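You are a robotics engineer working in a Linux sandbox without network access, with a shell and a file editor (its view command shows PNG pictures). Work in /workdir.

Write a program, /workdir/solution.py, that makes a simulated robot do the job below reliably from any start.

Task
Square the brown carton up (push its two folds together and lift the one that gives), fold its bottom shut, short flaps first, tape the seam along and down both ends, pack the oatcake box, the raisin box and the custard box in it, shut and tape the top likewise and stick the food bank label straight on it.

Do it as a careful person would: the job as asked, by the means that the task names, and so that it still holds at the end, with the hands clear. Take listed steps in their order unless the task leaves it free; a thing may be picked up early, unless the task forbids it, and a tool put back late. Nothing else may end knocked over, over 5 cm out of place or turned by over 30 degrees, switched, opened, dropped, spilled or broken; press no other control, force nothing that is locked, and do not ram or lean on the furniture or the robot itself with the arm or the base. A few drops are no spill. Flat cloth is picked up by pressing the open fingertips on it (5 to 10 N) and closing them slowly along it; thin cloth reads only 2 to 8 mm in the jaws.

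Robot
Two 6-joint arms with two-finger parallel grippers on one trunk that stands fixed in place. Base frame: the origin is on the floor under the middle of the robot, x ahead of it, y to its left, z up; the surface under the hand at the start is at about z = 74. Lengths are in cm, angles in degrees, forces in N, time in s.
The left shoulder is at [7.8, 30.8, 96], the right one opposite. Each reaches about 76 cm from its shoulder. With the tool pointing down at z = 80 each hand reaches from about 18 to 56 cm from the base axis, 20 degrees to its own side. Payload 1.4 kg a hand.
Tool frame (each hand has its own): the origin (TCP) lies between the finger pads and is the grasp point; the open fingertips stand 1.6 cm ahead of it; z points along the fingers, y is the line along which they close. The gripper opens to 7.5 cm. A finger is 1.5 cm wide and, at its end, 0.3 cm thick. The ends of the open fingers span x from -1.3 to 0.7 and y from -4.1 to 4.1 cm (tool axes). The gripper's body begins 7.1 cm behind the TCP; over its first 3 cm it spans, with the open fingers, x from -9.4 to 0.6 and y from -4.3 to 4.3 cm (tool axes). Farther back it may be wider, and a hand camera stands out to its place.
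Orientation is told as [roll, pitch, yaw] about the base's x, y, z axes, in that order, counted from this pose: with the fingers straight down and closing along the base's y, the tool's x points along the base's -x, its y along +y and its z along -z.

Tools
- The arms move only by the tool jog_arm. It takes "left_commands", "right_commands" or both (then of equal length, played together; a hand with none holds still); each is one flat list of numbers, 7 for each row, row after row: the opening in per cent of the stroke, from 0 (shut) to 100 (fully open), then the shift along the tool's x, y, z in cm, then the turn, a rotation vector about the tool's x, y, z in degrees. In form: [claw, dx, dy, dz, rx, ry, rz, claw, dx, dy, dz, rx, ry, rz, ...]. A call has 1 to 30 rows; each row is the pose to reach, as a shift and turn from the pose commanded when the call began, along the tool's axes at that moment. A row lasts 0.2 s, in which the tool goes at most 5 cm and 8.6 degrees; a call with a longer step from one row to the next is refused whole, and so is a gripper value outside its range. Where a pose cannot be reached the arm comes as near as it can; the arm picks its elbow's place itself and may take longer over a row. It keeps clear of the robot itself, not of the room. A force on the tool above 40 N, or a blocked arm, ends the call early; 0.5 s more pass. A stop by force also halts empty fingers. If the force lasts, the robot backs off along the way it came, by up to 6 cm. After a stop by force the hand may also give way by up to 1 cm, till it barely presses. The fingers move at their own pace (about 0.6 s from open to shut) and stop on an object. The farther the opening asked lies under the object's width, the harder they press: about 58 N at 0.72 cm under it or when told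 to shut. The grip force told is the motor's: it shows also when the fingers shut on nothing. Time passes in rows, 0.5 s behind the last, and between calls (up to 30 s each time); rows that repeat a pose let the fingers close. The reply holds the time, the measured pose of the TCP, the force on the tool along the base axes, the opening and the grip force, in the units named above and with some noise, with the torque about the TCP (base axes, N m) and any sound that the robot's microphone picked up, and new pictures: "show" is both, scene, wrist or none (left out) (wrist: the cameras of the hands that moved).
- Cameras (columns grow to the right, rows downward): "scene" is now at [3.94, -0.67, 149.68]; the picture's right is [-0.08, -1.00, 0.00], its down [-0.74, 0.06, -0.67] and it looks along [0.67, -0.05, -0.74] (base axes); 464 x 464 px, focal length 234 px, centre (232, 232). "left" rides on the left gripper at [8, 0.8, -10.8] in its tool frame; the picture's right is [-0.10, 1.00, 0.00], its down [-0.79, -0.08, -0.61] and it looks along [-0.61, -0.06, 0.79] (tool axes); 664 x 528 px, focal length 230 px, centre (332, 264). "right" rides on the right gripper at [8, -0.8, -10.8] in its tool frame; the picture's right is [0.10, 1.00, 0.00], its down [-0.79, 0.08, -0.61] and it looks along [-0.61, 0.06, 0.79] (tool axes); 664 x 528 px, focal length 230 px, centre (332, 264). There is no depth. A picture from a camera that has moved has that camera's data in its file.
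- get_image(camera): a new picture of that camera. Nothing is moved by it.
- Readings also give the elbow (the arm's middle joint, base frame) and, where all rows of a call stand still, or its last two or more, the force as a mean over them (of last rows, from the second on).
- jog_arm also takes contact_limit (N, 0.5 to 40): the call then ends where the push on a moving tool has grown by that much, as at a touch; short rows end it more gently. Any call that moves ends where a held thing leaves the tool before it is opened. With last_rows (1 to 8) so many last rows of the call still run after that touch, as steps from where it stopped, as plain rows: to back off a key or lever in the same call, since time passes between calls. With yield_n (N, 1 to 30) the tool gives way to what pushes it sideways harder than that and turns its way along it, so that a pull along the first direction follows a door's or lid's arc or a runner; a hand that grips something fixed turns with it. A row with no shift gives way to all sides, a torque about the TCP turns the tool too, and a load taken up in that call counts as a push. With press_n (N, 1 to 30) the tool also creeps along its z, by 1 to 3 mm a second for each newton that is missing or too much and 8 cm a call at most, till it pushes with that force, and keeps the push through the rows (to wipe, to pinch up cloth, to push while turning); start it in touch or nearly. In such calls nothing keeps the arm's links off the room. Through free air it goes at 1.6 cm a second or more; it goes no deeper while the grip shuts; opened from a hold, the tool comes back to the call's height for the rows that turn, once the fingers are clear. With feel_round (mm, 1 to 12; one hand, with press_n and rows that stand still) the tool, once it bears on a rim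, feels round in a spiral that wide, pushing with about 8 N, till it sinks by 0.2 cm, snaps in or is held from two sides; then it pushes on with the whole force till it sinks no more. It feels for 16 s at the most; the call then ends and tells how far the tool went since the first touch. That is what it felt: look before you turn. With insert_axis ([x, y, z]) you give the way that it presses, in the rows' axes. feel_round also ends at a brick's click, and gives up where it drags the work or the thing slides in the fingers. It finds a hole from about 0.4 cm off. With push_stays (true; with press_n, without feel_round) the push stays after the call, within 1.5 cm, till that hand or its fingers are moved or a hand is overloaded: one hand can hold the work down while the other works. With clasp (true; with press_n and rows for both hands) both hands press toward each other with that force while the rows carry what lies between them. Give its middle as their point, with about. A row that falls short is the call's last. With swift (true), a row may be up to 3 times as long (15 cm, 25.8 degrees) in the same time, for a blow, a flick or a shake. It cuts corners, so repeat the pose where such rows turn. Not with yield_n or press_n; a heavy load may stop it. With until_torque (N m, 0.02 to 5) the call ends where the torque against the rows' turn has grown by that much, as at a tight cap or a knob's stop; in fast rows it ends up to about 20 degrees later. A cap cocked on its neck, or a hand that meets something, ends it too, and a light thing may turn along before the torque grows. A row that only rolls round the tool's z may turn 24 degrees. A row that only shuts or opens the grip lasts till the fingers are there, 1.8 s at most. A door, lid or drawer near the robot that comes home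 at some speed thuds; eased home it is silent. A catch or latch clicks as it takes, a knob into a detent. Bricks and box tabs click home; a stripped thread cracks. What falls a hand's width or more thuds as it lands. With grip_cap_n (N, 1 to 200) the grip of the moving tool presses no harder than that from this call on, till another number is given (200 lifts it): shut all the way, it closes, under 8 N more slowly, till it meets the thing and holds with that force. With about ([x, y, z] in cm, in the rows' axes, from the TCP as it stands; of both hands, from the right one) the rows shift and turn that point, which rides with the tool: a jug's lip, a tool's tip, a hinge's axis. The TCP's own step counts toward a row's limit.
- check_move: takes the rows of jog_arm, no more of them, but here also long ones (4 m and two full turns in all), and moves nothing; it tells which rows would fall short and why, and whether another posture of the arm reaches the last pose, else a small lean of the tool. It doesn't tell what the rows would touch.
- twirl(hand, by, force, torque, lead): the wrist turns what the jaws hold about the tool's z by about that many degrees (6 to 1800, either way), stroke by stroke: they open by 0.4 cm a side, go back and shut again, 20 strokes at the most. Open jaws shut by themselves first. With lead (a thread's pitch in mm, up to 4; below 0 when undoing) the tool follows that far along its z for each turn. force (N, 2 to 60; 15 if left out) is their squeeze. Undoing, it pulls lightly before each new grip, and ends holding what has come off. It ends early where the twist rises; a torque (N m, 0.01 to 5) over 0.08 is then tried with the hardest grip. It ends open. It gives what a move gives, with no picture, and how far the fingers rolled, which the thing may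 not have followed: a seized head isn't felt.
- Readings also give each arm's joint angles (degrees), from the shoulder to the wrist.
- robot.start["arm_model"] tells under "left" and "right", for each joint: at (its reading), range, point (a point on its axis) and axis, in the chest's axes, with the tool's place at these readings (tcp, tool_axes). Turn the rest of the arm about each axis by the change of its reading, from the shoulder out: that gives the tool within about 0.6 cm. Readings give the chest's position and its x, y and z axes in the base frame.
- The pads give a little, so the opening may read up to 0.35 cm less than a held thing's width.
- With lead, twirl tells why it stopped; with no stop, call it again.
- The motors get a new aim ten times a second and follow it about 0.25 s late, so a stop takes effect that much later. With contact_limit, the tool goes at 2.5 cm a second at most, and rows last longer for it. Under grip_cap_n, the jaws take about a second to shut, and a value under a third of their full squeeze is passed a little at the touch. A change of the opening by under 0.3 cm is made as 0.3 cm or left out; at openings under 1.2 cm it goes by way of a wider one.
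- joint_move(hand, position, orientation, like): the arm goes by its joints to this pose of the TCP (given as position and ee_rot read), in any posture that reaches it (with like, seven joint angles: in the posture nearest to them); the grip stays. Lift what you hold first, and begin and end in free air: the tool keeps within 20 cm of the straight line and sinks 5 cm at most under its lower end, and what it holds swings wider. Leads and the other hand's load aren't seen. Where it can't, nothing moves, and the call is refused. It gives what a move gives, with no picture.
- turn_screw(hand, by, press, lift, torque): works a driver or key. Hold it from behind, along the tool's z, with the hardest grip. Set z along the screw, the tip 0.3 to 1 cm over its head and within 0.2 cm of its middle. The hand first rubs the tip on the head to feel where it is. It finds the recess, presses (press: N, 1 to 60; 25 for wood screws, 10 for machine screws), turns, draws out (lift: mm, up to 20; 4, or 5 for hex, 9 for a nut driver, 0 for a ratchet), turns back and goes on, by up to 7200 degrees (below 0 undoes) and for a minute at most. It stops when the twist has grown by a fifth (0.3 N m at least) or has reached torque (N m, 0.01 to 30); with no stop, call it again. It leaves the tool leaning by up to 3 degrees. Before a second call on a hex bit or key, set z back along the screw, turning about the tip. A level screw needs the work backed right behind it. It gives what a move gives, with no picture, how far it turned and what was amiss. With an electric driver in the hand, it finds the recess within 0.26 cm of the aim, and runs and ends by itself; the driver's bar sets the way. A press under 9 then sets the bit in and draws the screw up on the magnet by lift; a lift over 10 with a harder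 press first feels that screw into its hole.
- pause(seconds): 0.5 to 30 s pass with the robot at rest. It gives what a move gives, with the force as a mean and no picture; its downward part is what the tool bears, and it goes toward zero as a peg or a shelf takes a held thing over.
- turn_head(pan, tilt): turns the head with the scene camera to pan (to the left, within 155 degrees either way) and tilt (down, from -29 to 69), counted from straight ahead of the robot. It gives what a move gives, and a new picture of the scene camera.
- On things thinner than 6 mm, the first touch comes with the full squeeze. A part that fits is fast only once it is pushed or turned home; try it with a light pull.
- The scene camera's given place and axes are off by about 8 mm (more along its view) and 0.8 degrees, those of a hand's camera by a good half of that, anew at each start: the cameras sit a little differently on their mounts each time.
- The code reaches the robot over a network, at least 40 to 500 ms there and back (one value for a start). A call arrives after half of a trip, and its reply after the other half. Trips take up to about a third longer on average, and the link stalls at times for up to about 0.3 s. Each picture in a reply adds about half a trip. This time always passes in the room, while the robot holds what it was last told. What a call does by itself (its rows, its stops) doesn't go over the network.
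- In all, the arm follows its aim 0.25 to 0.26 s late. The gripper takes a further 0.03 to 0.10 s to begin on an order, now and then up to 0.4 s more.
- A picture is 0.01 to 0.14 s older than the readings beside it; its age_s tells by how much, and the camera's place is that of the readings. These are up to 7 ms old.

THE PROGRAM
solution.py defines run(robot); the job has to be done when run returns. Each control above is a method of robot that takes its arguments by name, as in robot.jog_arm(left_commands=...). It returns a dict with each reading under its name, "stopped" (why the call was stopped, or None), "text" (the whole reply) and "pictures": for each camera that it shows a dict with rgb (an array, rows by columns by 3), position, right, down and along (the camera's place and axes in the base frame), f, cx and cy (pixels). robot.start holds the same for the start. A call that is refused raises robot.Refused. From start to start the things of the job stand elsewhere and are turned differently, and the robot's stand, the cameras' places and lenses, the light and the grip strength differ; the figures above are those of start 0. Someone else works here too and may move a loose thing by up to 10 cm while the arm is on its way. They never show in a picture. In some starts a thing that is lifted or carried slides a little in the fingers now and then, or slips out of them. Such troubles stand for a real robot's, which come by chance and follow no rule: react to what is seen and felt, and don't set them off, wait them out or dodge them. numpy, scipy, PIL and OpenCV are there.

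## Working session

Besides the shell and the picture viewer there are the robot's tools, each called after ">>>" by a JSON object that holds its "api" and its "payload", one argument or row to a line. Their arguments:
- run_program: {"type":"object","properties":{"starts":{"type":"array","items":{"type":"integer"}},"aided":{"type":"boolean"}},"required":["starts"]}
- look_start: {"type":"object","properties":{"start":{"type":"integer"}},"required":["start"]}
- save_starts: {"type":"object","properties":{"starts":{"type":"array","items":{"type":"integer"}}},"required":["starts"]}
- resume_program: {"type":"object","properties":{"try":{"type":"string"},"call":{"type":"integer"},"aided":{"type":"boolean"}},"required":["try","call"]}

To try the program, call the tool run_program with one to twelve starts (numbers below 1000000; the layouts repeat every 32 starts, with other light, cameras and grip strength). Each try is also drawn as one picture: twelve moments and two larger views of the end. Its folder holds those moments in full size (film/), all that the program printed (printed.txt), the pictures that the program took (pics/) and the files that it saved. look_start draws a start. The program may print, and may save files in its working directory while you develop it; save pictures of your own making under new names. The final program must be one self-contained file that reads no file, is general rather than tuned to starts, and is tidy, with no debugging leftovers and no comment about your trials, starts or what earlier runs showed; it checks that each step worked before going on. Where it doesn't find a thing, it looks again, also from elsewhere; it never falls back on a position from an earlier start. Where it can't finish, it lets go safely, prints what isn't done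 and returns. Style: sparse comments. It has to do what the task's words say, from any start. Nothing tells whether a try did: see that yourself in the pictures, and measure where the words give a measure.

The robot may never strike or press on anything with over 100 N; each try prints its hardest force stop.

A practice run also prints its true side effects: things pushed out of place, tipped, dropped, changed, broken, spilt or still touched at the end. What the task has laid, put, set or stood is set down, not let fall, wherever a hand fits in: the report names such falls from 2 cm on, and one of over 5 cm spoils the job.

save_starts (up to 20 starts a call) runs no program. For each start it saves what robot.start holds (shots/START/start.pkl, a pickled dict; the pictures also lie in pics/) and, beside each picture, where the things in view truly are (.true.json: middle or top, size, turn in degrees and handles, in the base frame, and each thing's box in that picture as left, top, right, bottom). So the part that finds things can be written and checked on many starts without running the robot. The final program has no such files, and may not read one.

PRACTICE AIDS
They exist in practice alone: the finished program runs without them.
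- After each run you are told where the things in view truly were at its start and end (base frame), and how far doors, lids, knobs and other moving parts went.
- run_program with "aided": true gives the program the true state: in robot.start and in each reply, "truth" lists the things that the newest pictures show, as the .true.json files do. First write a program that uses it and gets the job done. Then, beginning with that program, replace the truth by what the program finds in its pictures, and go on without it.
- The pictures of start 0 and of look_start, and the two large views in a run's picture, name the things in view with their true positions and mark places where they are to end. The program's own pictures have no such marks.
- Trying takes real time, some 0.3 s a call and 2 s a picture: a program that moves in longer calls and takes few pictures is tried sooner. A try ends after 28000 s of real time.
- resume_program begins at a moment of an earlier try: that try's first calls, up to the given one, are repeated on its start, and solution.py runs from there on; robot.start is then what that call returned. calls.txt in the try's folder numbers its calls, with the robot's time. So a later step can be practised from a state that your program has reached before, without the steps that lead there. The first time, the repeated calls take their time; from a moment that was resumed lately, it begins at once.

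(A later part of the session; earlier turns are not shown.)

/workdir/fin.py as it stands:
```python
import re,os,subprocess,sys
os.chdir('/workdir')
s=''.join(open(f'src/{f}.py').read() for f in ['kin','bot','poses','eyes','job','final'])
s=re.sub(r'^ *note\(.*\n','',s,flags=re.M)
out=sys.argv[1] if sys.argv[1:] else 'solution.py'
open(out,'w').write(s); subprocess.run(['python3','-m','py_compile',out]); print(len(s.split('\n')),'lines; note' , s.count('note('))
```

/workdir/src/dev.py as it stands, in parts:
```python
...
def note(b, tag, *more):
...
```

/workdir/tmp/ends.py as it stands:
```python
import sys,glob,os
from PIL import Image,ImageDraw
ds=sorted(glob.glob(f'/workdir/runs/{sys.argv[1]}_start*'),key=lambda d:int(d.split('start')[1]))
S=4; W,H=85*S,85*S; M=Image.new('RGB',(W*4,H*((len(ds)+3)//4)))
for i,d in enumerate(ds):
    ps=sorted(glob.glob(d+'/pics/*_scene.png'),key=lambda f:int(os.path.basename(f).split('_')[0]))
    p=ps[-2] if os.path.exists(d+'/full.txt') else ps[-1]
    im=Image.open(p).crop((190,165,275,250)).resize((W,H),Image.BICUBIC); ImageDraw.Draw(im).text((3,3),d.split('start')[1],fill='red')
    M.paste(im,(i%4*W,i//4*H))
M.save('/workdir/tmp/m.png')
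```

View /workdir/tmp/m.png

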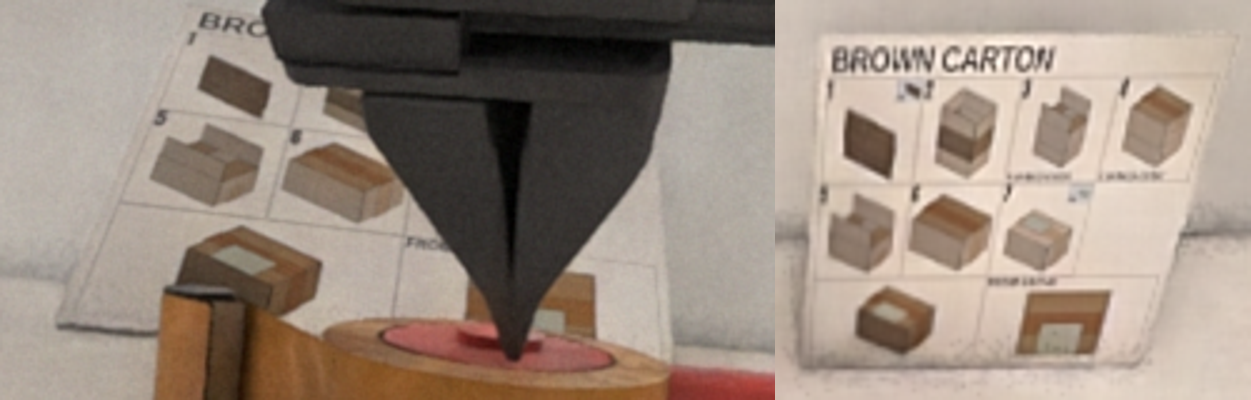

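>>> {"api": "resume_program", "payload": {
  "try": "186_start4118",
  "call": 73
}}

```text
start 4118: the program ran to its end; ended at 181 s after 32 calls; force stops 0; side effects: none; picture: runs/191_start4118/film.png
truly, at the start (base frame, cm): brown carton middle [47.8, -13.4, 74.2], turned -80.0 degrees; oatcake box middle [30.9, 8.1, 76.0], turned -90.0 degrees; brown carton inside top [43.4, -14.2, 81.8], turned -80.0 degrees; raisin box middle [39.5, 11.1, 75.8], turned -74.0 degrees; custard box middle [50.5, 16.2, 76.1], turned 100.0 degrees; food bank label middle [60.3, 7.9, 81.5], turned -98.0 degrees; brown carton left bottom flap middle [38.9, -11.4, 74.8], turned to 0.0 degrees (shut 90.0, open 0.0); brown carton front bottom flap middle [39.1, -14.9, 74.2], turned to 0.0 degrees (shut 90.0, open 0.0); brown carton left wall middle [47.2, -9.9, 74.8], turned to 2.0 degrees (shut 90.0, open 0.0); brown carton back bottom flap middle [41.7, -29.7, 75.1], turned to 0.0 degrees (shut 90.0, open 0.0); brown carton left top flap middle [55.6, -8.5, 74.8], turned to 0.0 degrees (shut 90.0, open 0.0); brown carton back wall middle [50.4, -28.2, 75.1], turned to 178.0 degrees (shut 90.0, open 0.0); brown carton front top flap middle [56.6, -11.9, 74.2], turned to 0.0 degrees (shut 90.0, open 0.0); brown carton back top flap middle [59.2, -26.6, 75.1], turned to 0.0 degrees (shut 90.0, open 0.0); label feeder middle [62.9, 7.6, 77.7], turned -98.0 degrees
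truly, at the end (base frame, cm): brown carton middle [43.8, -7.3, 74.2], turned -80.0 degrees; oatcake box middle [32.1, 31.6, 76.0], turned -1.0 degrees; raisin box middle [36.6, 43.4, 75.8], turned -92.0 degrees; food bank label middle [62.1, 7.7, 81.5], turned -99.0 degrees; brown carton right bottom flap middle [37.2, -19.5, 81.9], turned to 1.4 degrees (shut 90.0, open 0.0); red tape gun middle [48.8, -49.7, 76.9], turned 3.0 degrees; brown carton right wall middle [45.6, -18.2, 81.9], turned to 91.3 degrees (shut 90.0, open 0.0)
truly, parts that move: brown carton left bottom flap turns from 90 (shut) to 0 (open) degrees: 0 at the start, 0 to 0 on the way, 0 at the end; brown carton front bottom flap turns from 90 (shut) to 0 (open) degrees: 0 at the start, -2.9 to 0 on the way, -0 at the end; brown carton left wall turns from 90 (shut) to 0 (open) degrees: 2 at the start, 2 to 135 on the way, 91.3 at the end; brown carton back bottom flap turns from 90 (shut) to 0 (open) degrees: 0 at the start, -0.2 to 0 on the way, -0.2 at the end; brown carton left top flap turns from 90 (shut) to 0 (open) degrees: 0 at the start, 0 to 0 on the way, 0 at the end; brown carton back wall turns from 90 (shut) to 0 (open) degrees: 178 at the start, 45 to 178 on the way, 88.7 at the end; brown carton front top flap turns from 90 (shut) to 0 (open) degrees: 0 at the start, 0 to 1.3 on the way, 1.3 at the end; brown carton back top flap turns from 90 (shut) to 0 (open) degrees: 0 at the start, 0 to 0 on the way, 0 at the end
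[pin t138] 0.34 0.17 Le[-1.1 0.2 -0.3] Re[0. 0. 1.4]
```

```bash
cd /workdir && python3 fin.py
```

```text
2192 lines; note 0
```

```bash
cd /workdir && cp -r src src_bak192 && cp solution.py sol192.py && diff sol189.py solution.py | grep -c '^[<>]'; grep -c "open(\|truth\|pickle\|__import__\|note(" solution.py
```

```text
4
0
```

>>> {"api": "run_program", "payload": {
  "starts": [5121,5124,5127,5130,5133,5135,5137,5140,5142,5145,5148,5150]
}}

```text
start 5121: the program ran to its end; ended at 1375 s after 676 calls; force stops 0; side effects: none; picture: runs/192_start5121/film.png
truly, at the start (base frame, cm): brown carton middle [52.0, -22.5, 74.2], turned -90.0 degrees; oatcake box middle [39.8, 3.3, 76.0], turned 114.0 degrees; brown carton inside top [47.5, -22.5, 81.8], turned -90.0 degrees; raisin box middle [51.0, 0.0, 75.8], turned -94.0 degrees; custard box middle [62.3, -0.7, 76.1], turned -52.0 degrees; food bank label middle [74.0, -10.0, 81.5], turned -90.0 degrees; brown carton left bottom flap middle [43.5, -19.0, 74.8], turned to 0.0 degrees (shut 90.0, open 0.0); brown carton front bottom flap middle [43.1, -22.5, 74.2], turned to 0.0 degrees (shut 90.0, open 0.0); brown carton back bottom flap middle [43.1, -37.5, 75.1], turned to 0.0 degrees (shut 90.0, open 0.0); brown carton left wall middle [52.0, -19.0, 74.8], turned to 2.0 degrees (shut 90.0, open 0.0); brown carton back wall middle [52.0, -37.5, 75.1], turned to 178.0 degrees (shut 90.0, open 0.0); brown carton left top flap middle [60.5, -19.0, 74.8], turned to 0.0 degrees (shut 90.0, open 0.0); brown carton front top flap middle [60.9, -22.5, 74.2], turned to 0.0 degrees (shut 90.0, open 0.0); brown carton back top flap middle [60.9, -37.5, 75.1], turned to 0.0 degrees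 (shut 90.0, open 0.0)
truly, at the end (base frame, cm): brown carton middle [49.2, -0.7, 79.2], turned -91.0 degrees; food bank label middle [44.4, 0.2, 84.5], turned 3.0 degrees
truly, parts that move: brown carton left bottom flap turns from 90 (shut) to 0 (open) degrees: 0 at the start, 0 to 162.4 on the way, 89.7 at the end; brown carton front bottom flap turns from 90 (shut) to 0 (open) degrees: 0 at the start, -2.4 to 90.6 on the way, 90 at the end; brown carton back bottom flap turns from 90 (shut) to 0 (open) degrees: 0 at the start, -3.2 to 90.5 on the way, 90 at the end; brown carton left wall turns from 90 (shut) to 0 (open) degrees: 2 at the start, 2 to 135 on the way, 88 at the end; brown carton back wall turns from 90 (shut) to 0 (open) degrees: 178 at the start, 45 to 178 on the way, 92 at the end; brown carton left top flap turns from 90 (shut) to 0 (open) degrees: 0 at the start, 0 to 97 on the way, 90 at the end; brown carton front top flap turns from 90 (shut) to 0 (open) degrees: 0 at the start, -1.8 to 90.4 on the way, 90.3 at the end; brown carton back top flap turns from 90 (shut) to 0 (open) degrees: 0 at the start, -1.9 to 90.3 on the way, 90.1 at the end
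The carton is packed, taped and labelled.

start 5124: the program ran to its end; ended at 1417 s after 751 calls; force stops 0; side effects: none; picture: runs/192_start5124/film.png
truly, at the start (base frame, cm): brown carton middle [41.4, -18.0, 74.2], turned -84.0 degrees; oatcake box middle [39.7, 10.4, 76.0], turned -120.0 degrees; brown carton inside top [36.9, -18.4, 81.8], turned -84.0 degrees; raisin box middle [51.1, 4.8, 75.8], turned 99.0 degrees; custard box middle [63.1, 7.4, 76.1], turned -34.0 degrees; food bank label middle [70.2, -11.2, 81.5], turned -64.0 degrees; brown carton front bottom flap middle [32.5, -18.9, 74.2], turned to 0.0 degrees (shut 90.0, open 0.0); brown carton back bottom flap middle [34.0, -33.8, 75.1], turned to 0.0 degrees (shut 90.0, open 0.0); brown carton left bottom flap middle [32.6, -15.3, 74.8], turned to 0.0 degrees (shut 90.0, open 0.0); brown carton back wall middle [42.8, -32.9, 75.1], turned to 178.0 degrees (shut 90.0, open 0.0); brown carton left wall middle [41.0, -14.5, 74.8], turned to 2.0 degrees (shut 90.0, open 0.0); brown carton front top flap middle [50.2, -17.1, 74.2], turned to 0.0 degrees (shut 90.0, open 0.0); brown carton back top flap middle [51.6, -32.1, 75.1], turned to 0.0 degrees (shut 90.0, open 0.0); brown carton left top flap middle [49.5, -13.7, 74.8], turned to 0.0 degrees (shut 90.0, open 0.0); label feeder middle [72.5, -10.1, 77.7], turned -64.0 degrees
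truly, at the end (base frame, cm): brown carton middle [47.3, -0.7, 79.2], turned -91.0 degrees; food bank label middle [42.7, -0.3, 84.5], turned 1.0 degrees
truly, parts that move: brown carton front bottom flap turns from 90 (shut) to 0 (open) degrees: 0 at the start, -0.9 to 90.5 on the way, 90 at the end; brown carton back bottom flap turns from 90 (shut) to 0 (open) degrees: 0 at the start, -4.5 to 90.5 on the way, 90 at the end; brown carton left bottom flap turns from 90 (shut) to 0 (open) degrees: 0 at the start, 0 to 164.5 on the way, 89.7 at the end; brown carton back wall turns from 90 (shut) to 0 (open) degrees: 178 at the start, 45 to 178 on the way, 92.5 at the end; brown carton left wall turns from 90 (shut) to 0 (open) degrees: 2 at the start, 2 to 135 on the way, 87.5 at the end; brown carton front top flap turns from 90 (shut) to 0 (open) degrees: 0 at the start, -1.4 to 90.3 on the way, 90.3 at the end; brown carton back top flap turns from 90 (shut) to 0 (open) degrees: 0 at the start, -3.2 to 90.3 on the way, 90.1 at the end; brown carton left top flap turns from 90 (shut) to 0 (open) degrees: 0 at the start, 0 to 97 on the way, 90 at the end
tape_end: an arm was stopped
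The carton is packed, taped and labelled.

start 5127: the program ran to its end; ended at 1304 s after 724 calls; force stops 0; side effects: none; picture: runs/192_start5127/film.png
truly, at the start (base frame, cm): brown carton middle [43.9, -6.9, 74.2], turned -69.0 degrees; oatcake box middle [40.3, 14.2, 76.0], turned -96.0 degrees; brown carton inside top [39.8, -8.5, 81.8], turned -69.0 degrees; raisin box middle [49.7, 12.5, 75.8], turned -80.0 degrees; custard box middle [57.1, 25.8, 76.1], turned -90.0 degrees; food bank label middle [71.8, 12.7, 81.5], turned -94.0 degrees; brown carton left bottom flap middle [34.7, -6.6, 74.8], turned to 0.0 degrees (shut 90.0, open 0.0); brown carton front bottom flap middle [35.6, -10.0, 74.2], turned to 0.0 degrees (shut 90.0, open 0.0); brown carton left wall middle [42.7, -3.6, 74.8], turned to 2.0 degrees (shut 90.0, open 0.0); brown carton back bottom flap middle [40.9, -24.1, 75.1], turned to 0.0 degrees (shut 90.0, open 0.0); brown carton back wall middle [49.2, -20.9, 75.1], turned to 178.0 degrees (shut 90.0, open 0.0); brown carton left top flap middle [50.6, -0.6, 74.8], turned to 0.0 degrees (shut 90.0, open 0.0); brown carton front top flap middle [52.2, -3.8, 74.2], turned to 0.0 degrees (shut 90.0, open 0.0); brown carton back top flap middle [57.5, -17.8, 75.1], turned to 0.0 degrees (shut 90.0, open 0.0); label feeder middle [74.4, 12.5, 77.7], turned -94.0 degrees
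truly, at the end (base frame, cm): food bank label middle [44.4, 0.7, 84.5], turned -176.0 degrees
truly, parts that move: brown carton left bottom flap turns from 90 (shut) to 0 (open) degrees: 0 at the start, 0 to 158.8 on the way, 89.7 at the end; brown carton front bottom flap turns from 90 (shut) to 0 (open) degrees: 0 at the start, -2.4 to 90.5 on the way, 90 at the end; brown carton left wall turns from 90 (shut) to 0 (open) degrees: 2 at the start, 2 to 135 on the way, 87.4 at the end; brown carton back bottom flap turns from 90 (shut) to 0 (open) degrees: 0 at the start, -9.9 to 90.5 on the way, 90 at the end; brown carton back wall turns from 90 (shut) to 0 (open) degrees: 178 at the start, 45 to 178 on the way, 92.6 at the end; brown carton left top flap turns from 90 (shut) to 0 (open) degrees: 0 at the start, 0 to 96.7 on the way, 90 at the end; brown carton front top flap turns from 90 (shut) to 0 (open) degrees: 0 at the start, -1.5 to 90.3 on the way, 90.3 at the end; brown carton back top flap turns from 90 (shut) to 0 (open) degrees: 0 at the start, -6.7 to 90.3 on the way, 90.1 at the end
clear_table: an arm was stopped
The carton is packed, taped and labelled.

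start 5130: the program ran to its end; ended at 1257 s after 678 calls; force stops 0; side effects: none; picture: runs/192_start5130/film.png
truly, at the start (base frame, cm): brown carton middle [40.7, -6.7, 74.2], turned -90.0 degrees; oatcake box middle [32.1, 23.4, 76.0], turned 75.0 degrees; brown carton inside top [36.2, -6.7, 81.8], turned -90.0 degrees; raisin box middle [49.0, 11.6, 75.8], turned -51.0 degrees; custard box middle [62.6, 16.8, 76.1], turned 4.0 degrees; food bank label middle [64.0, 5.0, 81.5], turned -90.0 degrees; brown carton front bottom flap middle [31.8, -6.7, 74.2], turned to 0.0 degrees (shut 90.0, open 0.0); brown carton left bottom flap middle [32.2, -3.2, 74.8], turned to 0.0 degrees (shut 90.0, open 0.0); brown carton back bottom flap middle [31.7, -21.7, 75.1], turned to 0.0 degrees (shut 90.0, open 0.0); brown carton left wall middle [40.7, -3.2, 74.8], turned to 2.0 degrees (shut 90.0, open 0.0); brown carton back wall middle [40.6, -21.7, 75.1], turned to 178.0 degrees (shut 90.0, open 0.0); brown carton front top flap middle [49.5, -6.7, 74.2], turned to 0.0 degrees (shut 90.0, open 0.0); brown carton left top flap middle [49.2, -3.2, 74.8], turned to 0.0 degrees (shut 90.0, open 0.0); brown carton back top flap middle [49.5, -21.7, 75.1], turned to 0.0 degrees (shut 90.0, open 0.0); label feeder middle [66.6, 5.0, 77.7], turned -90.0 degrees; red tape gun middle [48.4, -44.6, 76.9], turned 10.0 degrees
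truly, at the end (base frame, cm): brown carton middle [46.6, -0.8, 79.2], turned -90.0 degrees; food bank label middle [42.0, -0.9, 84.6], turned 0.0 degrees; red tape gun middle [48.3, -45.5, 76.9], turned 10.0 degrees
truly, parts that move: brown carton front bottom flap turns from 90 (shut) to 0 (open) degrees: 0 at the start, -2.5 to 90.5 on the way, 90 at the end; brown carton left bottom flap turns from 90 (shut) to 0 (open) degrees: 0 at the start, 0 to 162.5 on the way, 89.7 at the end; brown carton back bottom flap turns from 90 (shut) to 0 (open) degrees: 0 at the start, -3.3 to 90.4 on the way, 90 at the end; brown carton left wall turns from 90 (shut) to 0 (open) degrees: 2 at the start, 2 to 135 on the way, 87.6 at the end; brown carton back wall turns from 90 (shut) to 0 (open) degrees: 178 at the start, 45 to 178 on the way, 92.4 at the end; brown carton front top flap turns from 90 (shut) to 0 (open) degrees: 0 at the start, -1.9 to 90.3 on the way, 90 at the end; brown carton left top flap turns from 90 (shut) to 0 (open) degrees: 0 at the start, 0 to 96.9 on the way, 89.7 at the end; brown carton back top flap turns from 90 (shut) to 0 (open) degrees: 0 at the start, -1.4 to 90.3 on the way, 89.1 at the end
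The carton is packed, taped and labelled.

start 5133: the program ran to its end; ended at 1438 s after 715 calls; force stops 0; side effects: none; picture: runs/192_start5133/film.png
truly, at the start (base frame, cm): brown carton middle [42.0, -17.5, 74.2], turned -90.0 degrees; oatcake box middle [28.8, 11.6, 76.0], turned -104.0 degrees; brown carton inside top [37.5, -17.5, 81.8], turned -90.0 degrees; raisin box middle [41.0, 5.0, 75.8], turned -94.0 degrees; custard box middle [51.6, 9.0, 76.1], turned 53.0 degrees; food bank label middle [64.0, -5.0, 81.5], turned -90.0 degrees; brown carton left bottom flap middle [33.5, -14.0, 74.8], turned to 0.0 degrees (shut 90.0, open 0.0); brown carton front bottom flap middle [33.1, -17.5, 74.2], turned to 0.0 degrees (shut 90.0, open 0.0); brown carton left wall middle [42.0, -14.0, 74.8], turned to 2.0 degrees (shut 90.0, open 0.0); brown carton back bottom flap middle [33.1, -32.5, 75.1], turned to 0.0 degrees (shut 90.0, open 0.0); brown carton back wall middle [42.0, -32.5, 75.1], turned to 178.0 degrees (shut 90.0, open 0.0); brown carton left top flap middle [50.5, -14.0, 74.8], turned to 0.0 degrees (shut 90.0, open 0.0); brown carton front top flap middle [50.9, -17.5, 74.2], turned to 0.0 degrees (shut 90.0, open 0.0); brown carton back top flap middle [50.9, -32.5, 75.1], turned to 0.0 degrees (shut 90.0, open 0.0); label feeder middle [66.6, -5.0, 77.7], turned -90.0 degrees
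truly, at the end (base frame, cm): brown carton middle [46.6, -0.6, 79.2], turned -91.0 degrees; food bank label middle [42.0, -0.3, 84.5], turned 179.0 degrees; red tape gun middle [45.8, -54.7, 76.9], turned 18.0 degrees
truly, parts that move: brown carton left bottom flap turns from 90 (shut) to 0 (open) degrees: 0 at the start, 0 to 161.5 on the way, 89.7 at the end; brown carton front bottom flap turns from 90 (shut) to 0 (open) degrees: 0 at the start, -2.7 to 90.5 on the way, 90 at the end; brown carton left wall turns from 90 (shut) to 0 (open) degrees: 2 at the start, 2 to 135 on the way, 87.4 at the end; brown carton back bottom flap turns from 90 (shut) to 0 (open) degrees: 0 at the start, -4.8 to 90.5 on the way, 90 at the end; brown carton back wall turns from 90 (shut) to 0 (open) degrees: 178 at the start, 45 to 178 on the way, 92.6 at the end; brown carton left top flap turns from 90 (shut) to 0 (open) degrees: 0 at the start, 0 to 96.7 on the way, 90 at the end; brown carton front top flap turns from 90 (shut) to 0 (open) degrees: 0 at the start, -0.1 to 90.3 on the way, 90.3 at the end; brown carton back top flap turns from 90 (shut) to 0 (open) degrees: 0 at the start, -3.5 to 90.3 on the way, 90.2 at the end
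The carton is packed, taped and labelled.

start 5135: the program ran to its end; ended at 1422 s after 728 calls; force stops 0; side effects: none; picture: runs/192_start5135/film.png
truly, at the start (base frame, cm): brown carton middle [48.8, -5.4, 74.2], turned -80.0 degrees; oatcake box middle [42.2, 23.3, 76.0], turned 94.0 degrees; brown carton inside top [44.4, -6.2, 81.8], turned -80.0 degrees; raisin box middle [56.1, 13.5, 75.8], turned -126.0 degrees; custard box middle [60.1, 26.1, 76.1], turned -169.0 degrees; food bank label middle [76.7, 13.3, 81.5], turned -120.0 degrees; brown carton left bottom flap middle [39.8, -3.4, 74.8], turned to 0.0 degrees (shut 90.0, open 0.0); brown carton front bottom flap middle [40.0, -6.9, 74.2], turned to 0.0 degrees (shut 90.0, open 0.0); brown carton back bottom flap middle [42.7, -21.7, 75.1], turned to 0.0 degrees (shut 90.0, open 0.0); brown carton left wall middle [48.2, -1.9, 74.8], turned to 2.0 degrees (shut 90.0, open 0.0); brown carton back wall middle [51.4, -20.1, 75.1], turned to 178.0 degrees (shut 90.0, open 0.0); brown carton left top flap middle [56.5, -0.4, 74.8], turned to 0.0 degrees (shut 90.0, open 0.0); brown carton front top flap middle [57.5, -3.8, 74.2], turned to 0.0 degrees (shut 90.0, open 0.0); brown carton back top flap middle [60.1, -18.6, 75.1], turned to 0.0 degrees (shut 90.0, open 0.0)
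truly, at the end (base frame, cm): food bank label middle [43.9, -0.3, 84.5], turned -172.0 degrees
truly, parts that move: brown carton left bottom flap turns from 90 (shut) to 0 (open) degrees: 0 at the start, 0 to 159.4 on the way, 89.7 at the end; brown carton front bottom flap turns from 90 (shut) to 0 (open) degrees: 0 at the start, -1.9 to 90.5 on the way, 90 at the end; brown carton back bottom flap turns from 90 (shut) to 0 (open) degrees: 0 at the start, -2.5 to 90.6 on the way, 90 at the end; brown carton left wall turns from 90 (shut) to 0 (open) degrees: 2 at the start, 2 to 135 on the way, 88.5 at the end; brown carton back wall turns from 90 (shut) to 0 (open) degrees: 178 at the start, 45 to 178 on the way, 91.5 at the end; brown carton left top flap turns from 90 (shut) to 0 (open) degrees: 0 at the start, 0 to 97 on the way, 89.9 at the end; brown carton front top flap turns from 90 (shut) to 0 (open) degrees: 0 at the start, -0.4 to 90.3 on the way, 90.2 at the end; brown carton back top flap turns from 90 (shut) to 0 (open) degrees: 0 at the start, -10.9 to 90.3 on the way, 89.7 at the end
The carton is packed, taped and labelled.

start 5137: the program ran to its end; ended at 1833 s after 858 calls; force stops 0; side effects: none; picture: runs/192_start5137/film.png
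truly, at the start (base frame, cm): brown carton middle [32.6, -13.0, 74.2], turned -89.0 degrees; oatcake box middle [25.5, 7.2, 76.0], turned -102.0 degrees; brown carton inside top [28.1, -13.1, 81.8], turned -89.0 degrees; raisin box middle [37.7, 6.2, 75.8], turned -94.0 degrees; custard box middle [53.7, 10.7, 76.1], turned 171.0 degrees; food bank label middle [54.4, -7.9, 81.5], turned -88.0 degrees; brown carton left wall middle [32.5, -9.5, 74.8], turned to 2.0 degrees (shut 90.0, open 0.0); brown carton front bottom flap middle [23.7, -13.1, 74.2], turned to 0.0 degrees (shut 90.0, open 0.0); brown carton left bottom flap middle [24.0, -9.6, 74.8], turned to 0.0 degrees (shut 90.0, open 0.0); brown carton back wall middle [32.8, -28.0, 75.1], turned to 178.0 degrees (shut 90.0, open 0.0); brown carton back bottom flap middle [24.0, -28.1, 75.1], turned to 0.0 degrees (shut 90.0, open 0.0); brown carton left top flap middle [41.0, -9.3, 74.8], turned to 0.0 degrees (shut 90.0, open 0.0); brown carton front top flap middle [41.5, -12.8, 74.2], turned to 0.0 degrees (shut 90.0, open 0.0); brown carton back top flap middle [41.7, -27.8, 75.1], turned to 0.0 degrees (shut 90.0, open 0.0); label feeder middle [57.0, -7.8, 77.7], turned -88.0 degrees
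truly, at the end (base frame, cm): brown carton middle [46.1, -0.4, 79.2], turned -88.0 degrees; food bank label middle [41.5, -1.7, 84.5], turned 2.0 degrees; red tape gun middle [41.9, -55.6, 76.9], turned 15.0 degrees
truly, parts that move: brown carton left wall turns from 90 (shut) to 0 (open) degrees: 2 at the start, 2 to 135 on the way, 88.3 at the end; brown carton front bottom flap turns from 90 (shut) to 0 (open) degrees: 0 at the start, -2.2 to 90.6 on the way, 90 at the end; brown carton left bottom flap turns from 90 (shut) to 0 (open) degrees: 0 at the start, 0 to 161.1 on the way, 89.7 at the end; brown carton back wall turns from 90 (shut) to 0 (open) degrees: 178 at the start, 45 to 178 on the way, 91.7 at the end; brown carton back bottom flap turns from 90 (shut) to 0 (open) degrees: 0 at the start, -6.9 to 90.7 on the way, 90 at the end; brown carton left top flap turns from 90 (shut) to 0 (open) degrees: 0 at the start, 0 to 96.7 on the way, 89.8 at the end; brown carton front top flap turns from 90 (shut) to 0 (open) degrees: 0 at the start, -3.1 to 90.3 on the way, 90.1 at the end; brown carton back top flap turns from 90 (shut) to 0 (open) degrees: 0 at the start, -3.8 to 90.3 on the way, 90 at the end
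clear_table: an arm was stopped on its way
tape_end: an arm was stopped on its way
tape_end: an arm was stopped
The carton is packed, taped and labelled.

start 5140: the program ran to its end; ended at 1577 s after 752 calls; force stops 0; side effects: none; picture: runs/192_start5140/film.png
truly, at the start (base frame, cm): brown carton middle [44.6, -2.3, 74.2], turned -70.0 degrees; oatcake box middle [31.5, 18.4, 76.0], turned -85.0 degrees; brown carton inside top [40.4, -3.9, 81.8], turned -70.0 degrees; raisin box middle [48.0, 25.7, 75.8], turned -84.0 degrees; custard box middle [62.5, 20.6, 76.1], turned 7.0 degrees; food bank label middle [63.3, 5.2, 81.5], turned -59.0 degrees; brown carton left bottom flap middle [35.4, -1.9, 74.8], turned to 0.0 degrees (shut 90.0, open 0.0); brown carton front bottom flap middle [36.3, -5.4, 74.2], turned to 0.0 degrees (shut 90.0, open 0.0); brown carton left wall middle [43.4, 1.0, 74.8], turned to 2.0 degrees (shut 90.0, open 0.0); brown carton back bottom flap middle [41.4, -19.5, 75.1], turned to 0.0 degrees (shut 90.0, open 0.0); brown carton back wall middle [49.7, -16.4, 75.1], turned to 178.0 degrees (shut 90.0, open 0.0); brown carton left top flap middle [51.4, 3.8, 74.8], turned to 0.0 degrees (shut 90.0, open 0.0); brown carton front top flap middle [53.0, 0.7, 74.2], turned to 0.0 degrees (shut 90.0, open 0.0); brown carton back top flap middle [58.1, -13.4, 75.1], turned to 0.0 degrees (shut 90.0, open 0.0); label feeder middle [65.6, 6.5, 77.7], turned -59.0 degrees; red tape gun middle [49.1, -41.6, 76.9], turned -8.0 degrees
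truly, at the end (base frame, cm): brown carton middle [46.6, -0.8, 79.2], turned -92.0 degrees; food bank label middle [42.0, 0.3, 84.6], turned 1.0 degrees; red tape gun middle [48.6, -42.6, 76.9], turned -11.0 degrees
truly, parts that move: brown carton left bottom flap turns from 90 (shut) to 0 (open) degrees: 0 at the start, 0 to 163 on the way, 89.7 at the end; brown carton front bottom flap turns from 90 (shut) to 0 (open) degrees: 0 at the start, -2.5 to 90.5 on the way, 90 at the end; brown carton left wall turns from 90 (shut) to 0 (open) degrees: 2 at the start, 2 to 135 on the way, 87.4 at the end; brown carton back bottom flap turns from 90 (shut) to 0 (open) degrees: 0 at the start, -6.4 to 90.5 on the way, 90 at the end; brown carton back wall turns from 90 (shut) to 0 (open) degrees: 178 at the start, 45 to 178 on the way, 92.6 at the end; brown carton left top flap turns from 90 (shut) to 0 (open) degrees: 0 at the start, 0 to 97 on the way, 89.7 at the end; brown carton front top flap turns from 90 (shut) to 0 (open) degrees: 0 at the start, -1.4 to 90.3 on the way, 90 at the end; brown carton back top flap turns from 90 (shut) to 0 (open) degrees: 0 at the start, -5.6 to 90.3 on the way, 88.9 at the end
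clear_table: the raisin box has moved
tape_end: an arm was stopped on its way
The carton is packed, taped and labelled.

start 5142: the program ran to its end; ended at 1586 s after 789 calls; force stops 0; side effects: none; picture: runs/192_start5142/film.png
truly, at the start (base frame, cm): brown carton middle [47.8, -13.4, 74.2], turned -80.0 degrees; oatcake box middle [30.9, 8.1, 76.0], turned -90.0 degrees; brown carton inside top [43.4, -14.2, 81.8], turned -80.0 degrees; raisin box middle [39.5, 11.1, 75.8], turned -74.0 degrees; custard box middle [50.5, 16.2, 76.1], turned 100.0 degrees; food bank label middle [60.3, 7.9, 81.5], turned -98.0 degrees; brown carton left bottom flap middle [38.9, -11.4, 74.8], turned to 0.0 degrees (shut 90.0, open 0.0); brown carton front bottom flap middle [39.1, -14.9, 74.2], turned to 0.0 degrees (shut 90.0, open 0.0); brown carton left wall middle [47.2, -9.9, 74.8], turned to 2.0 degrees (shut 90.0, open 0.0); brown carton back bottom flap middle [41.7, -29.7, 75.1], turned to 0.0 degrees (shut 90.0, open 0.0); brown carton back wall middle [50.4, -28.2, 75.1], turned to 178.0 degrees (shut 90.0, open 0.0); brown carton left top flap middle [55.6, -8.5, 74.8], turned to 0.0 degrees (shut 90.0, open 0.0); brown carton front top flap middle [56.6, -11.9, 74.2], turned to 0.0 degrees (shut 90.0, open 0.0); brown carton back top flap middle [59.2, -26.6, 75.1], turned to 0.0 degrees (shut 90.0, open 0.0); label feeder middle [62.9, 7.6, 77.7], turned -98.0 degrees; red tape gun middle [48.8, -49.7, 76.9], turned 3.0 degrees
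truly, at the end (base frame, cm): brown carton middle [46.7, -0.3, 79.2], turned -87.0 degrees; food bank label middle [40.8, -1.8, 84.5], turned -174.0 degrees; red tape gun middle [48.2, -49.0, 76.9], turned 4.0 degrees
truly, parts that move: brown carton left bottom flap turns from 90 (shut) to 0 (open) degrees: 0 at the start, 0 to 158.4 on the way, 89.7 at the end; brown carton front bottom flap turns from 90 (shut) to 0 (open) degrees: 0 at the start, -2.9 to 90.5 on the way, 90 at the end; brown carton left wall turns from 90 (shut) to 0 (open) degrees: 2 at the start, 2 to 135 on the way, 87.9 at the end; brown carton back bottom flap turns from 90 (shut) to 0 (open) degrees: 0 at the start, -7.4 to 90.5 on the way, 90 at the end; brown carton back wall turns from 90 (shut) to 0 (open) degrees: 178 at the start, 45 to 178 on the way, 92.1 at the end; brown carton left top flap turns from 90 (shut) to 0 (open) degrees: 0 at the start, -1.2 to 96.9 on the way, 89.9 at the end; brown carton front top flap turns from 90 (shut) to 0 (open) degrees: 0 at the start, -1 to 90.3 on the way, 90.1 at the end; brown carton back top flap turns from 90 (shut) to 0 (open) degrees: 0 at the start, -2.9 to 90.3 on the way, 90.2 at the end
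square_up: found no hold on the lower layer
The carton is packed, taped and labelled.

start 5145: the program ran to its end; ended at 1386 s after 757 calls; force stops 0; side effects: none; picture: runs/192_start5145/film.png
truly, at the start (base frame, cm): brown carton middle [34.1, -6.2, 74.2], turned -88.0 degrees; oatcake box middle [24.9, 30.9, 76.0], turned -91.0 degrees; brown carton inside top [29.7, -6.4, 81.8], turned -88.0 degrees; raisin box middle [32.0, 16.7, 75.8], turned 126.0 degrees; custard box middle [48.7, 24.4, 76.1], turned -117.0 degrees; food bank label middle [57.3, 0.2, 81.5], turned -92.0 degrees; brown carton left wall middle [34.0, -2.7, 74.8], turned to 2.0 degrees (shut 90.0, open 0.0); brown carton front bottom flap middle [25.3, -6.5, 74.2], turned to 0.0 degrees (shut 90.0, open 0.0); brown carton left bottom flap middle [25.5, -3.0, 74.8], turned to 0.0 degrees (shut 90.0, open 0.0); brown carton back wall middle [34.6, -21.2, 75.1], turned to 178.0 degrees (shut 90.0, open 0.0); brown carton back bottom flap middle [25.7, -21.5, 75.1], turned to 0.0 degrees (shut 90.0, open 0.0); brown carton front top flap middle [43.0, -6.0, 74.2], turned to 0.0 degrees (shut 90.0, open 0.0); brown carton left top flap middle [42.5, -2.5, 74.8], turned to 0.0 degrees (shut 90.0, open 0.0); brown carton back top flap middle [43.5, -20.9, 75.1], turned to 0.0 degrees (shut 90.0, open 0.0); label feeder middle [59.9, 0.1, 77.7], turned -92.0 degrees; red tape gun middle [41.3, -41.1, 76.9], turned 25.0 degrees
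truly, at the end (base frame, cm): brown carton middle [47.1, -1.0, 79.2], turned -91.0 degrees; food bank label middle [43.0, -0.2, 84.5], turned 177.0 degrees; red tape gun middle [42.8, -43.2, 76.9], turned 27.0 degrees
truly, parts that move: brown carton left wall turns from 90 (shut) to 0 (open) degrees: 2 at the start, 2 to 135 on the way, 87.4 at the end; brown carton front bottom flap turns from 90 (shut) to 0 (open) degrees: 0 at the start, -2 to 90.5 on the way, 90 at the end; brown carton left bottom flap turns from 90 (shut) to 0 (open) degrees: 0 at the start, 0 to 163.8 on the way, 89.7 at the end; brown carton back wall turns from 90 (shut) to 0 (open) degrees: 178 at the start, 45 to 178 on the way, 92.6 at the end; brown carton back bottom flap turns from 90 (shut) to 0 (open) degrees: 0 at the start, -9.3 to 90.5 on the way, 90 at the end; brown carton front top flap turns from 90 (shut) to 0 (open) degrees: 0 at the start, -1.4 to 90.4 on the way, 90.1 at the end; brown carton left top flap turns from 90 (shut) to 0 (open) degrees: 0 at the start, 0 to 96.6 on the way, 89.9 at the end; brown carton back top flap turns from 90 (shut) to 0 (open) degrees: 0 at the start, -5.3 to 90.3 on the way, 90.2 at the end
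pack: the raisin box has moved
pack: an arm was stopped
The carton is packed, taped and labelled.

start 5148: the program ran to its end; ended at 761 s after 431 calls; force stops 0; side effects: none; picture: runs/192_start5148/film.png
truly, at the start (base frame, cm): brown carton middle [37.7, -11.9, 74.2], turned -71.0 degrees; oatcake box middle [29.4, 19.5, 76.0], turned -75.0 degrees; brown carton inside top [33.5, -13.3, 81.8], turned -71.0 degrees; raisin box middle [40.0, 16.4, 75.8], turned 70.0 degrees; custard box middle [53.2, 11.6, 76.1], turned -89.0 degrees; food bank label middle [66.8, 7.9, 81.5], turned -102.0 degrees; brown carton left bottom flap middle [28.5, -11.3, 74.8], turned to 0.0 degrees (shut 90.0, open 0.0); brown carton front bottom flap middle [29.3, -14.7, 74.2], turned to 0.0 degrees (shut 90.0, open 0.0); brown carton left wall middle [36.6, -8.5, 74.8], turned to 2.0 degrees (shut 90.0, open 0.0); brown carton left top flap middle [44.6, -5.8, 74.8], turned to 0.0 degrees (shut 90.0, open 0.0); brown carton front top flap middle [46.1, -9.0, 74.2], turned to 0.0 degrees (shut 90.0, open 0.0); brown carton back bottom flap middle [34.1, -28.9, 75.1], turned to 0.0 degrees (shut 90.0, open 0.0); brown carton back wall middle [42.5, -26.1, 75.1], turned to 178.0 degrees (shut 90.0, open 0.0); brown carton back top flap middle [50.9, -23.2, 75.1], turned to 0.0 degrees (shut 90.0, open 0.0)
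truly, at the end (base frame, cm): oatcake box middle [27.3, 41.7, 76.0], turned -91.0 degrees; brown carton inside top [38.0, -1.1, 91.1], turned 91.0 degrees; raisin box middle [45.1, 43.4, 75.8], turned 89.0 degrees; custard box middle [35.9, 42.0, 76.1], turned -91.0 degrees; food bank label middle [66.8, 7.9, 81.5], turned -102.0 degrees; brown carton right wall middle [37.9, 10.4, 86.6], turned to 87.8 degrees (shut 90.0, open 0.0)
truly, parts that move: brown carton left bottom flap turns from 90 (shut) to 0 (open) degrees: 0 at the start, -0.7 to 158.5 on the way, 93.2 at the end; brown carton front bottom flap turns from 90 (shut) to 0 (open) degrees: 0 at the start, -2.9 to 90.4 on the way, 90.3 at the end; brown carton left wall turns from 90 (shut) to 0 (open) degrees: 2 at the start, 2 to 135 on the way, 87.8 at the end; brown carton left top flap turns from 90 (shut) to 0 (open) degrees: 0 at the start, 0 to 0 on the way, -0 at the end; brown carton front top flap turns from 90 (shut) to 0 (open) degrees: 0 at the start, -1.4 to 7.4 on the way, -1.1 at the end; brown carton back bottom flap turns from 90 (shut) to 0 (open) degrees: 0 at the start, -1.6 to 90.4 on the way, 88.5 at the end; brown carton back wall turns from 90 (shut) to 0 (open) degrees: 178 at the start, 45 to 178 on the way, 92.2 at the end; brown carton back top flap turns from 90 (shut) to 0 (open) degrees: 0 at the start, -0.2 to 7.8 on the way, 1.5 at the end
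clear_table: the raisin box has moved
tape_end: an arm was stopped on its way
tape_end: missed the tape gun
tape_end: missed the tape gun
tape_end: missed the tape gun
tape_end: missed the tape gun
tape_end: missed the tape gun
tape_end: missed the tape gun
tape_end: missed the tape gun
Stopped: missed the tape gun. Not done: tape the other end of the bottom, tip it over, stand it upright, pack the oatcake box, pack the raisin box, pack the custard box, fold the top short flaps, fold the top long flaps, tape one end of the top, tape the other end of the top, stick the label on, press the label down, put the tape gun back.

start 5150: the program ran to its end; ended at 1362 s after 735 calls; force stops 0; side effects: none; picture: runs/192_start5150/film.png
truly, at the start (base frame, cm): brown carton middle [52.0, -12.5, 74.2], turned -90.0 degrees; oatcake box middle [40.5, 19.0, 76.0], turned -124.0 degrees; brown carton inside top [47.5, -12.5, 81.8], turned -90.0 degrees; raisin box middle [53.2, 8.1, 75.8], turned -132.0 degrees; custard box middle [68.5, 13.4, 76.1], turned 50.0 degrees; food bank label middle [74.0, 0.0, 81.5], turned -90.0 degrees; brown carton back bottom flap middle [43.1, -27.5, 75.1], turned to 0.0 degrees (shut 90.0, open 0.0); brown carton front bottom flap middle [43.1, -12.5, 74.2], turned to 0.0 degrees (shut 90.0, open 0.0); brown carton left bottom flap middle [43.5, -9.0, 74.8], turned to 0.0 degrees (shut 90.0, open 0.0); brown carton back wall middle [52.0, -27.5, 75.1], turned to 178.0 degrees (shut 90.0, open 0.0); brown carton left wall middle [52.0, -9.0, 74.8], turned to 2.0 degrees (shut 90.0, open 0.0); brown carton back top flap middle [60.9, -27.5, 75.1], turned to 0.0 degrees (shut 90.0, open 0.0); brown carton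 front top flap middle [60.9, -12.5, 74.2], turned to 0.0 degrees (shut 90.0, open 0.0); brown carton left top flap middle [60.5, -9.0, 74.8], turned to 0.0 degrees (shut 90.0, open 0.0); red tape gun middle [58.4, -49.6, 76.9], turned 10.0 degrees
truly, at the end (base frame, cm): brown carton middle [50.2, -0.3, 79.2], turned -86.0 degrees; food bank label middle [45.9, -1.3, 84.5], turned -178.0 degrees
truly, parts that move: brown carton back bottom flap turns from 90 (shut) to 0 (open) degrees: 0 at the start, -4.9 to 90.5 on the way, 90 at the end; brown carton front bottom flap turns from 90 (shut) to 0 (open) degrees: 0 at the start, -2 to 90.4 on the way, 90 at the end; brown carton left bottom flap turns from 90 (shut) to 0 (open) degrees: 0 at the start, 0 to 156.5 on the way, 89.7 at the end; brown carton back wall turns from 90 (shut) to 0 (open) degrees: 178 at the start, 45 to 178 on the way, 92.5 at the end; brown carton left wall turns from 90 (shut) to 0 (open) degrees: 2 at the start, 2 to 135 on the way, 87.5 at the end; brown carton back top flap turns from 90 (shut) to 0 (open) degrees: 0 at the start, -2.6 to 90.4 on the way, 90.2 at the end; brown carton front top flap turns from 90 (shut) to 0 (open) degrees: 0 at the start, -1.4 to 90.3 on the way, 90.1 at the end; brown carton left top flap turns from 90 (shut) to 0 (open) degrees: 0 at the start, -1.5 to 96.9 on the way, 89.9 at the end
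clear_table: an arm was stopped on its way
The carton is packed, taped and labelled.
```

```bash
cd /workdir && cmp solution.py sol192.py && echo same && python3 tmp/ends.py 192 && python3 tmp/lab.py 192; ls; ls -d tries/192* 2>/dev/null | head -20
```

```text
same
5130 -1 -1.2 3.6 | 5137 -1 0.5 3.3 | 5121 -1 0.8 3.3 | 5124 -1 1.2 3.3 | 5140 -1 2.0 3.7 | 5145 1 -1.2 3.9 | 5133 1 -0.4 3.5 | 5150 1 -0.2 3.8 | 5135 1 0.0 3.4 | 5127 1 0.5 3.5 | 5142 1 2.0 1.9 | __pycache__
dry.py
dry2.py
ed.py
fin.py
lg.sh
m.py
mk.py
mk.sh
old
pics
pt.py
runs
shots
sol180.py
sol185.py
sol189.py
sol192.py
solution.py
src
src_bak1
src_bak108
src_bak123
src_bak130
src_bak141
src_bak143
src_bak147
src_bak154
src_bak158
src_bak168
src_bak173
src_bak180
src_bak184
src_bak189
src_bak192
src_bak2
src_bak3
start0
tmp
v.py
```

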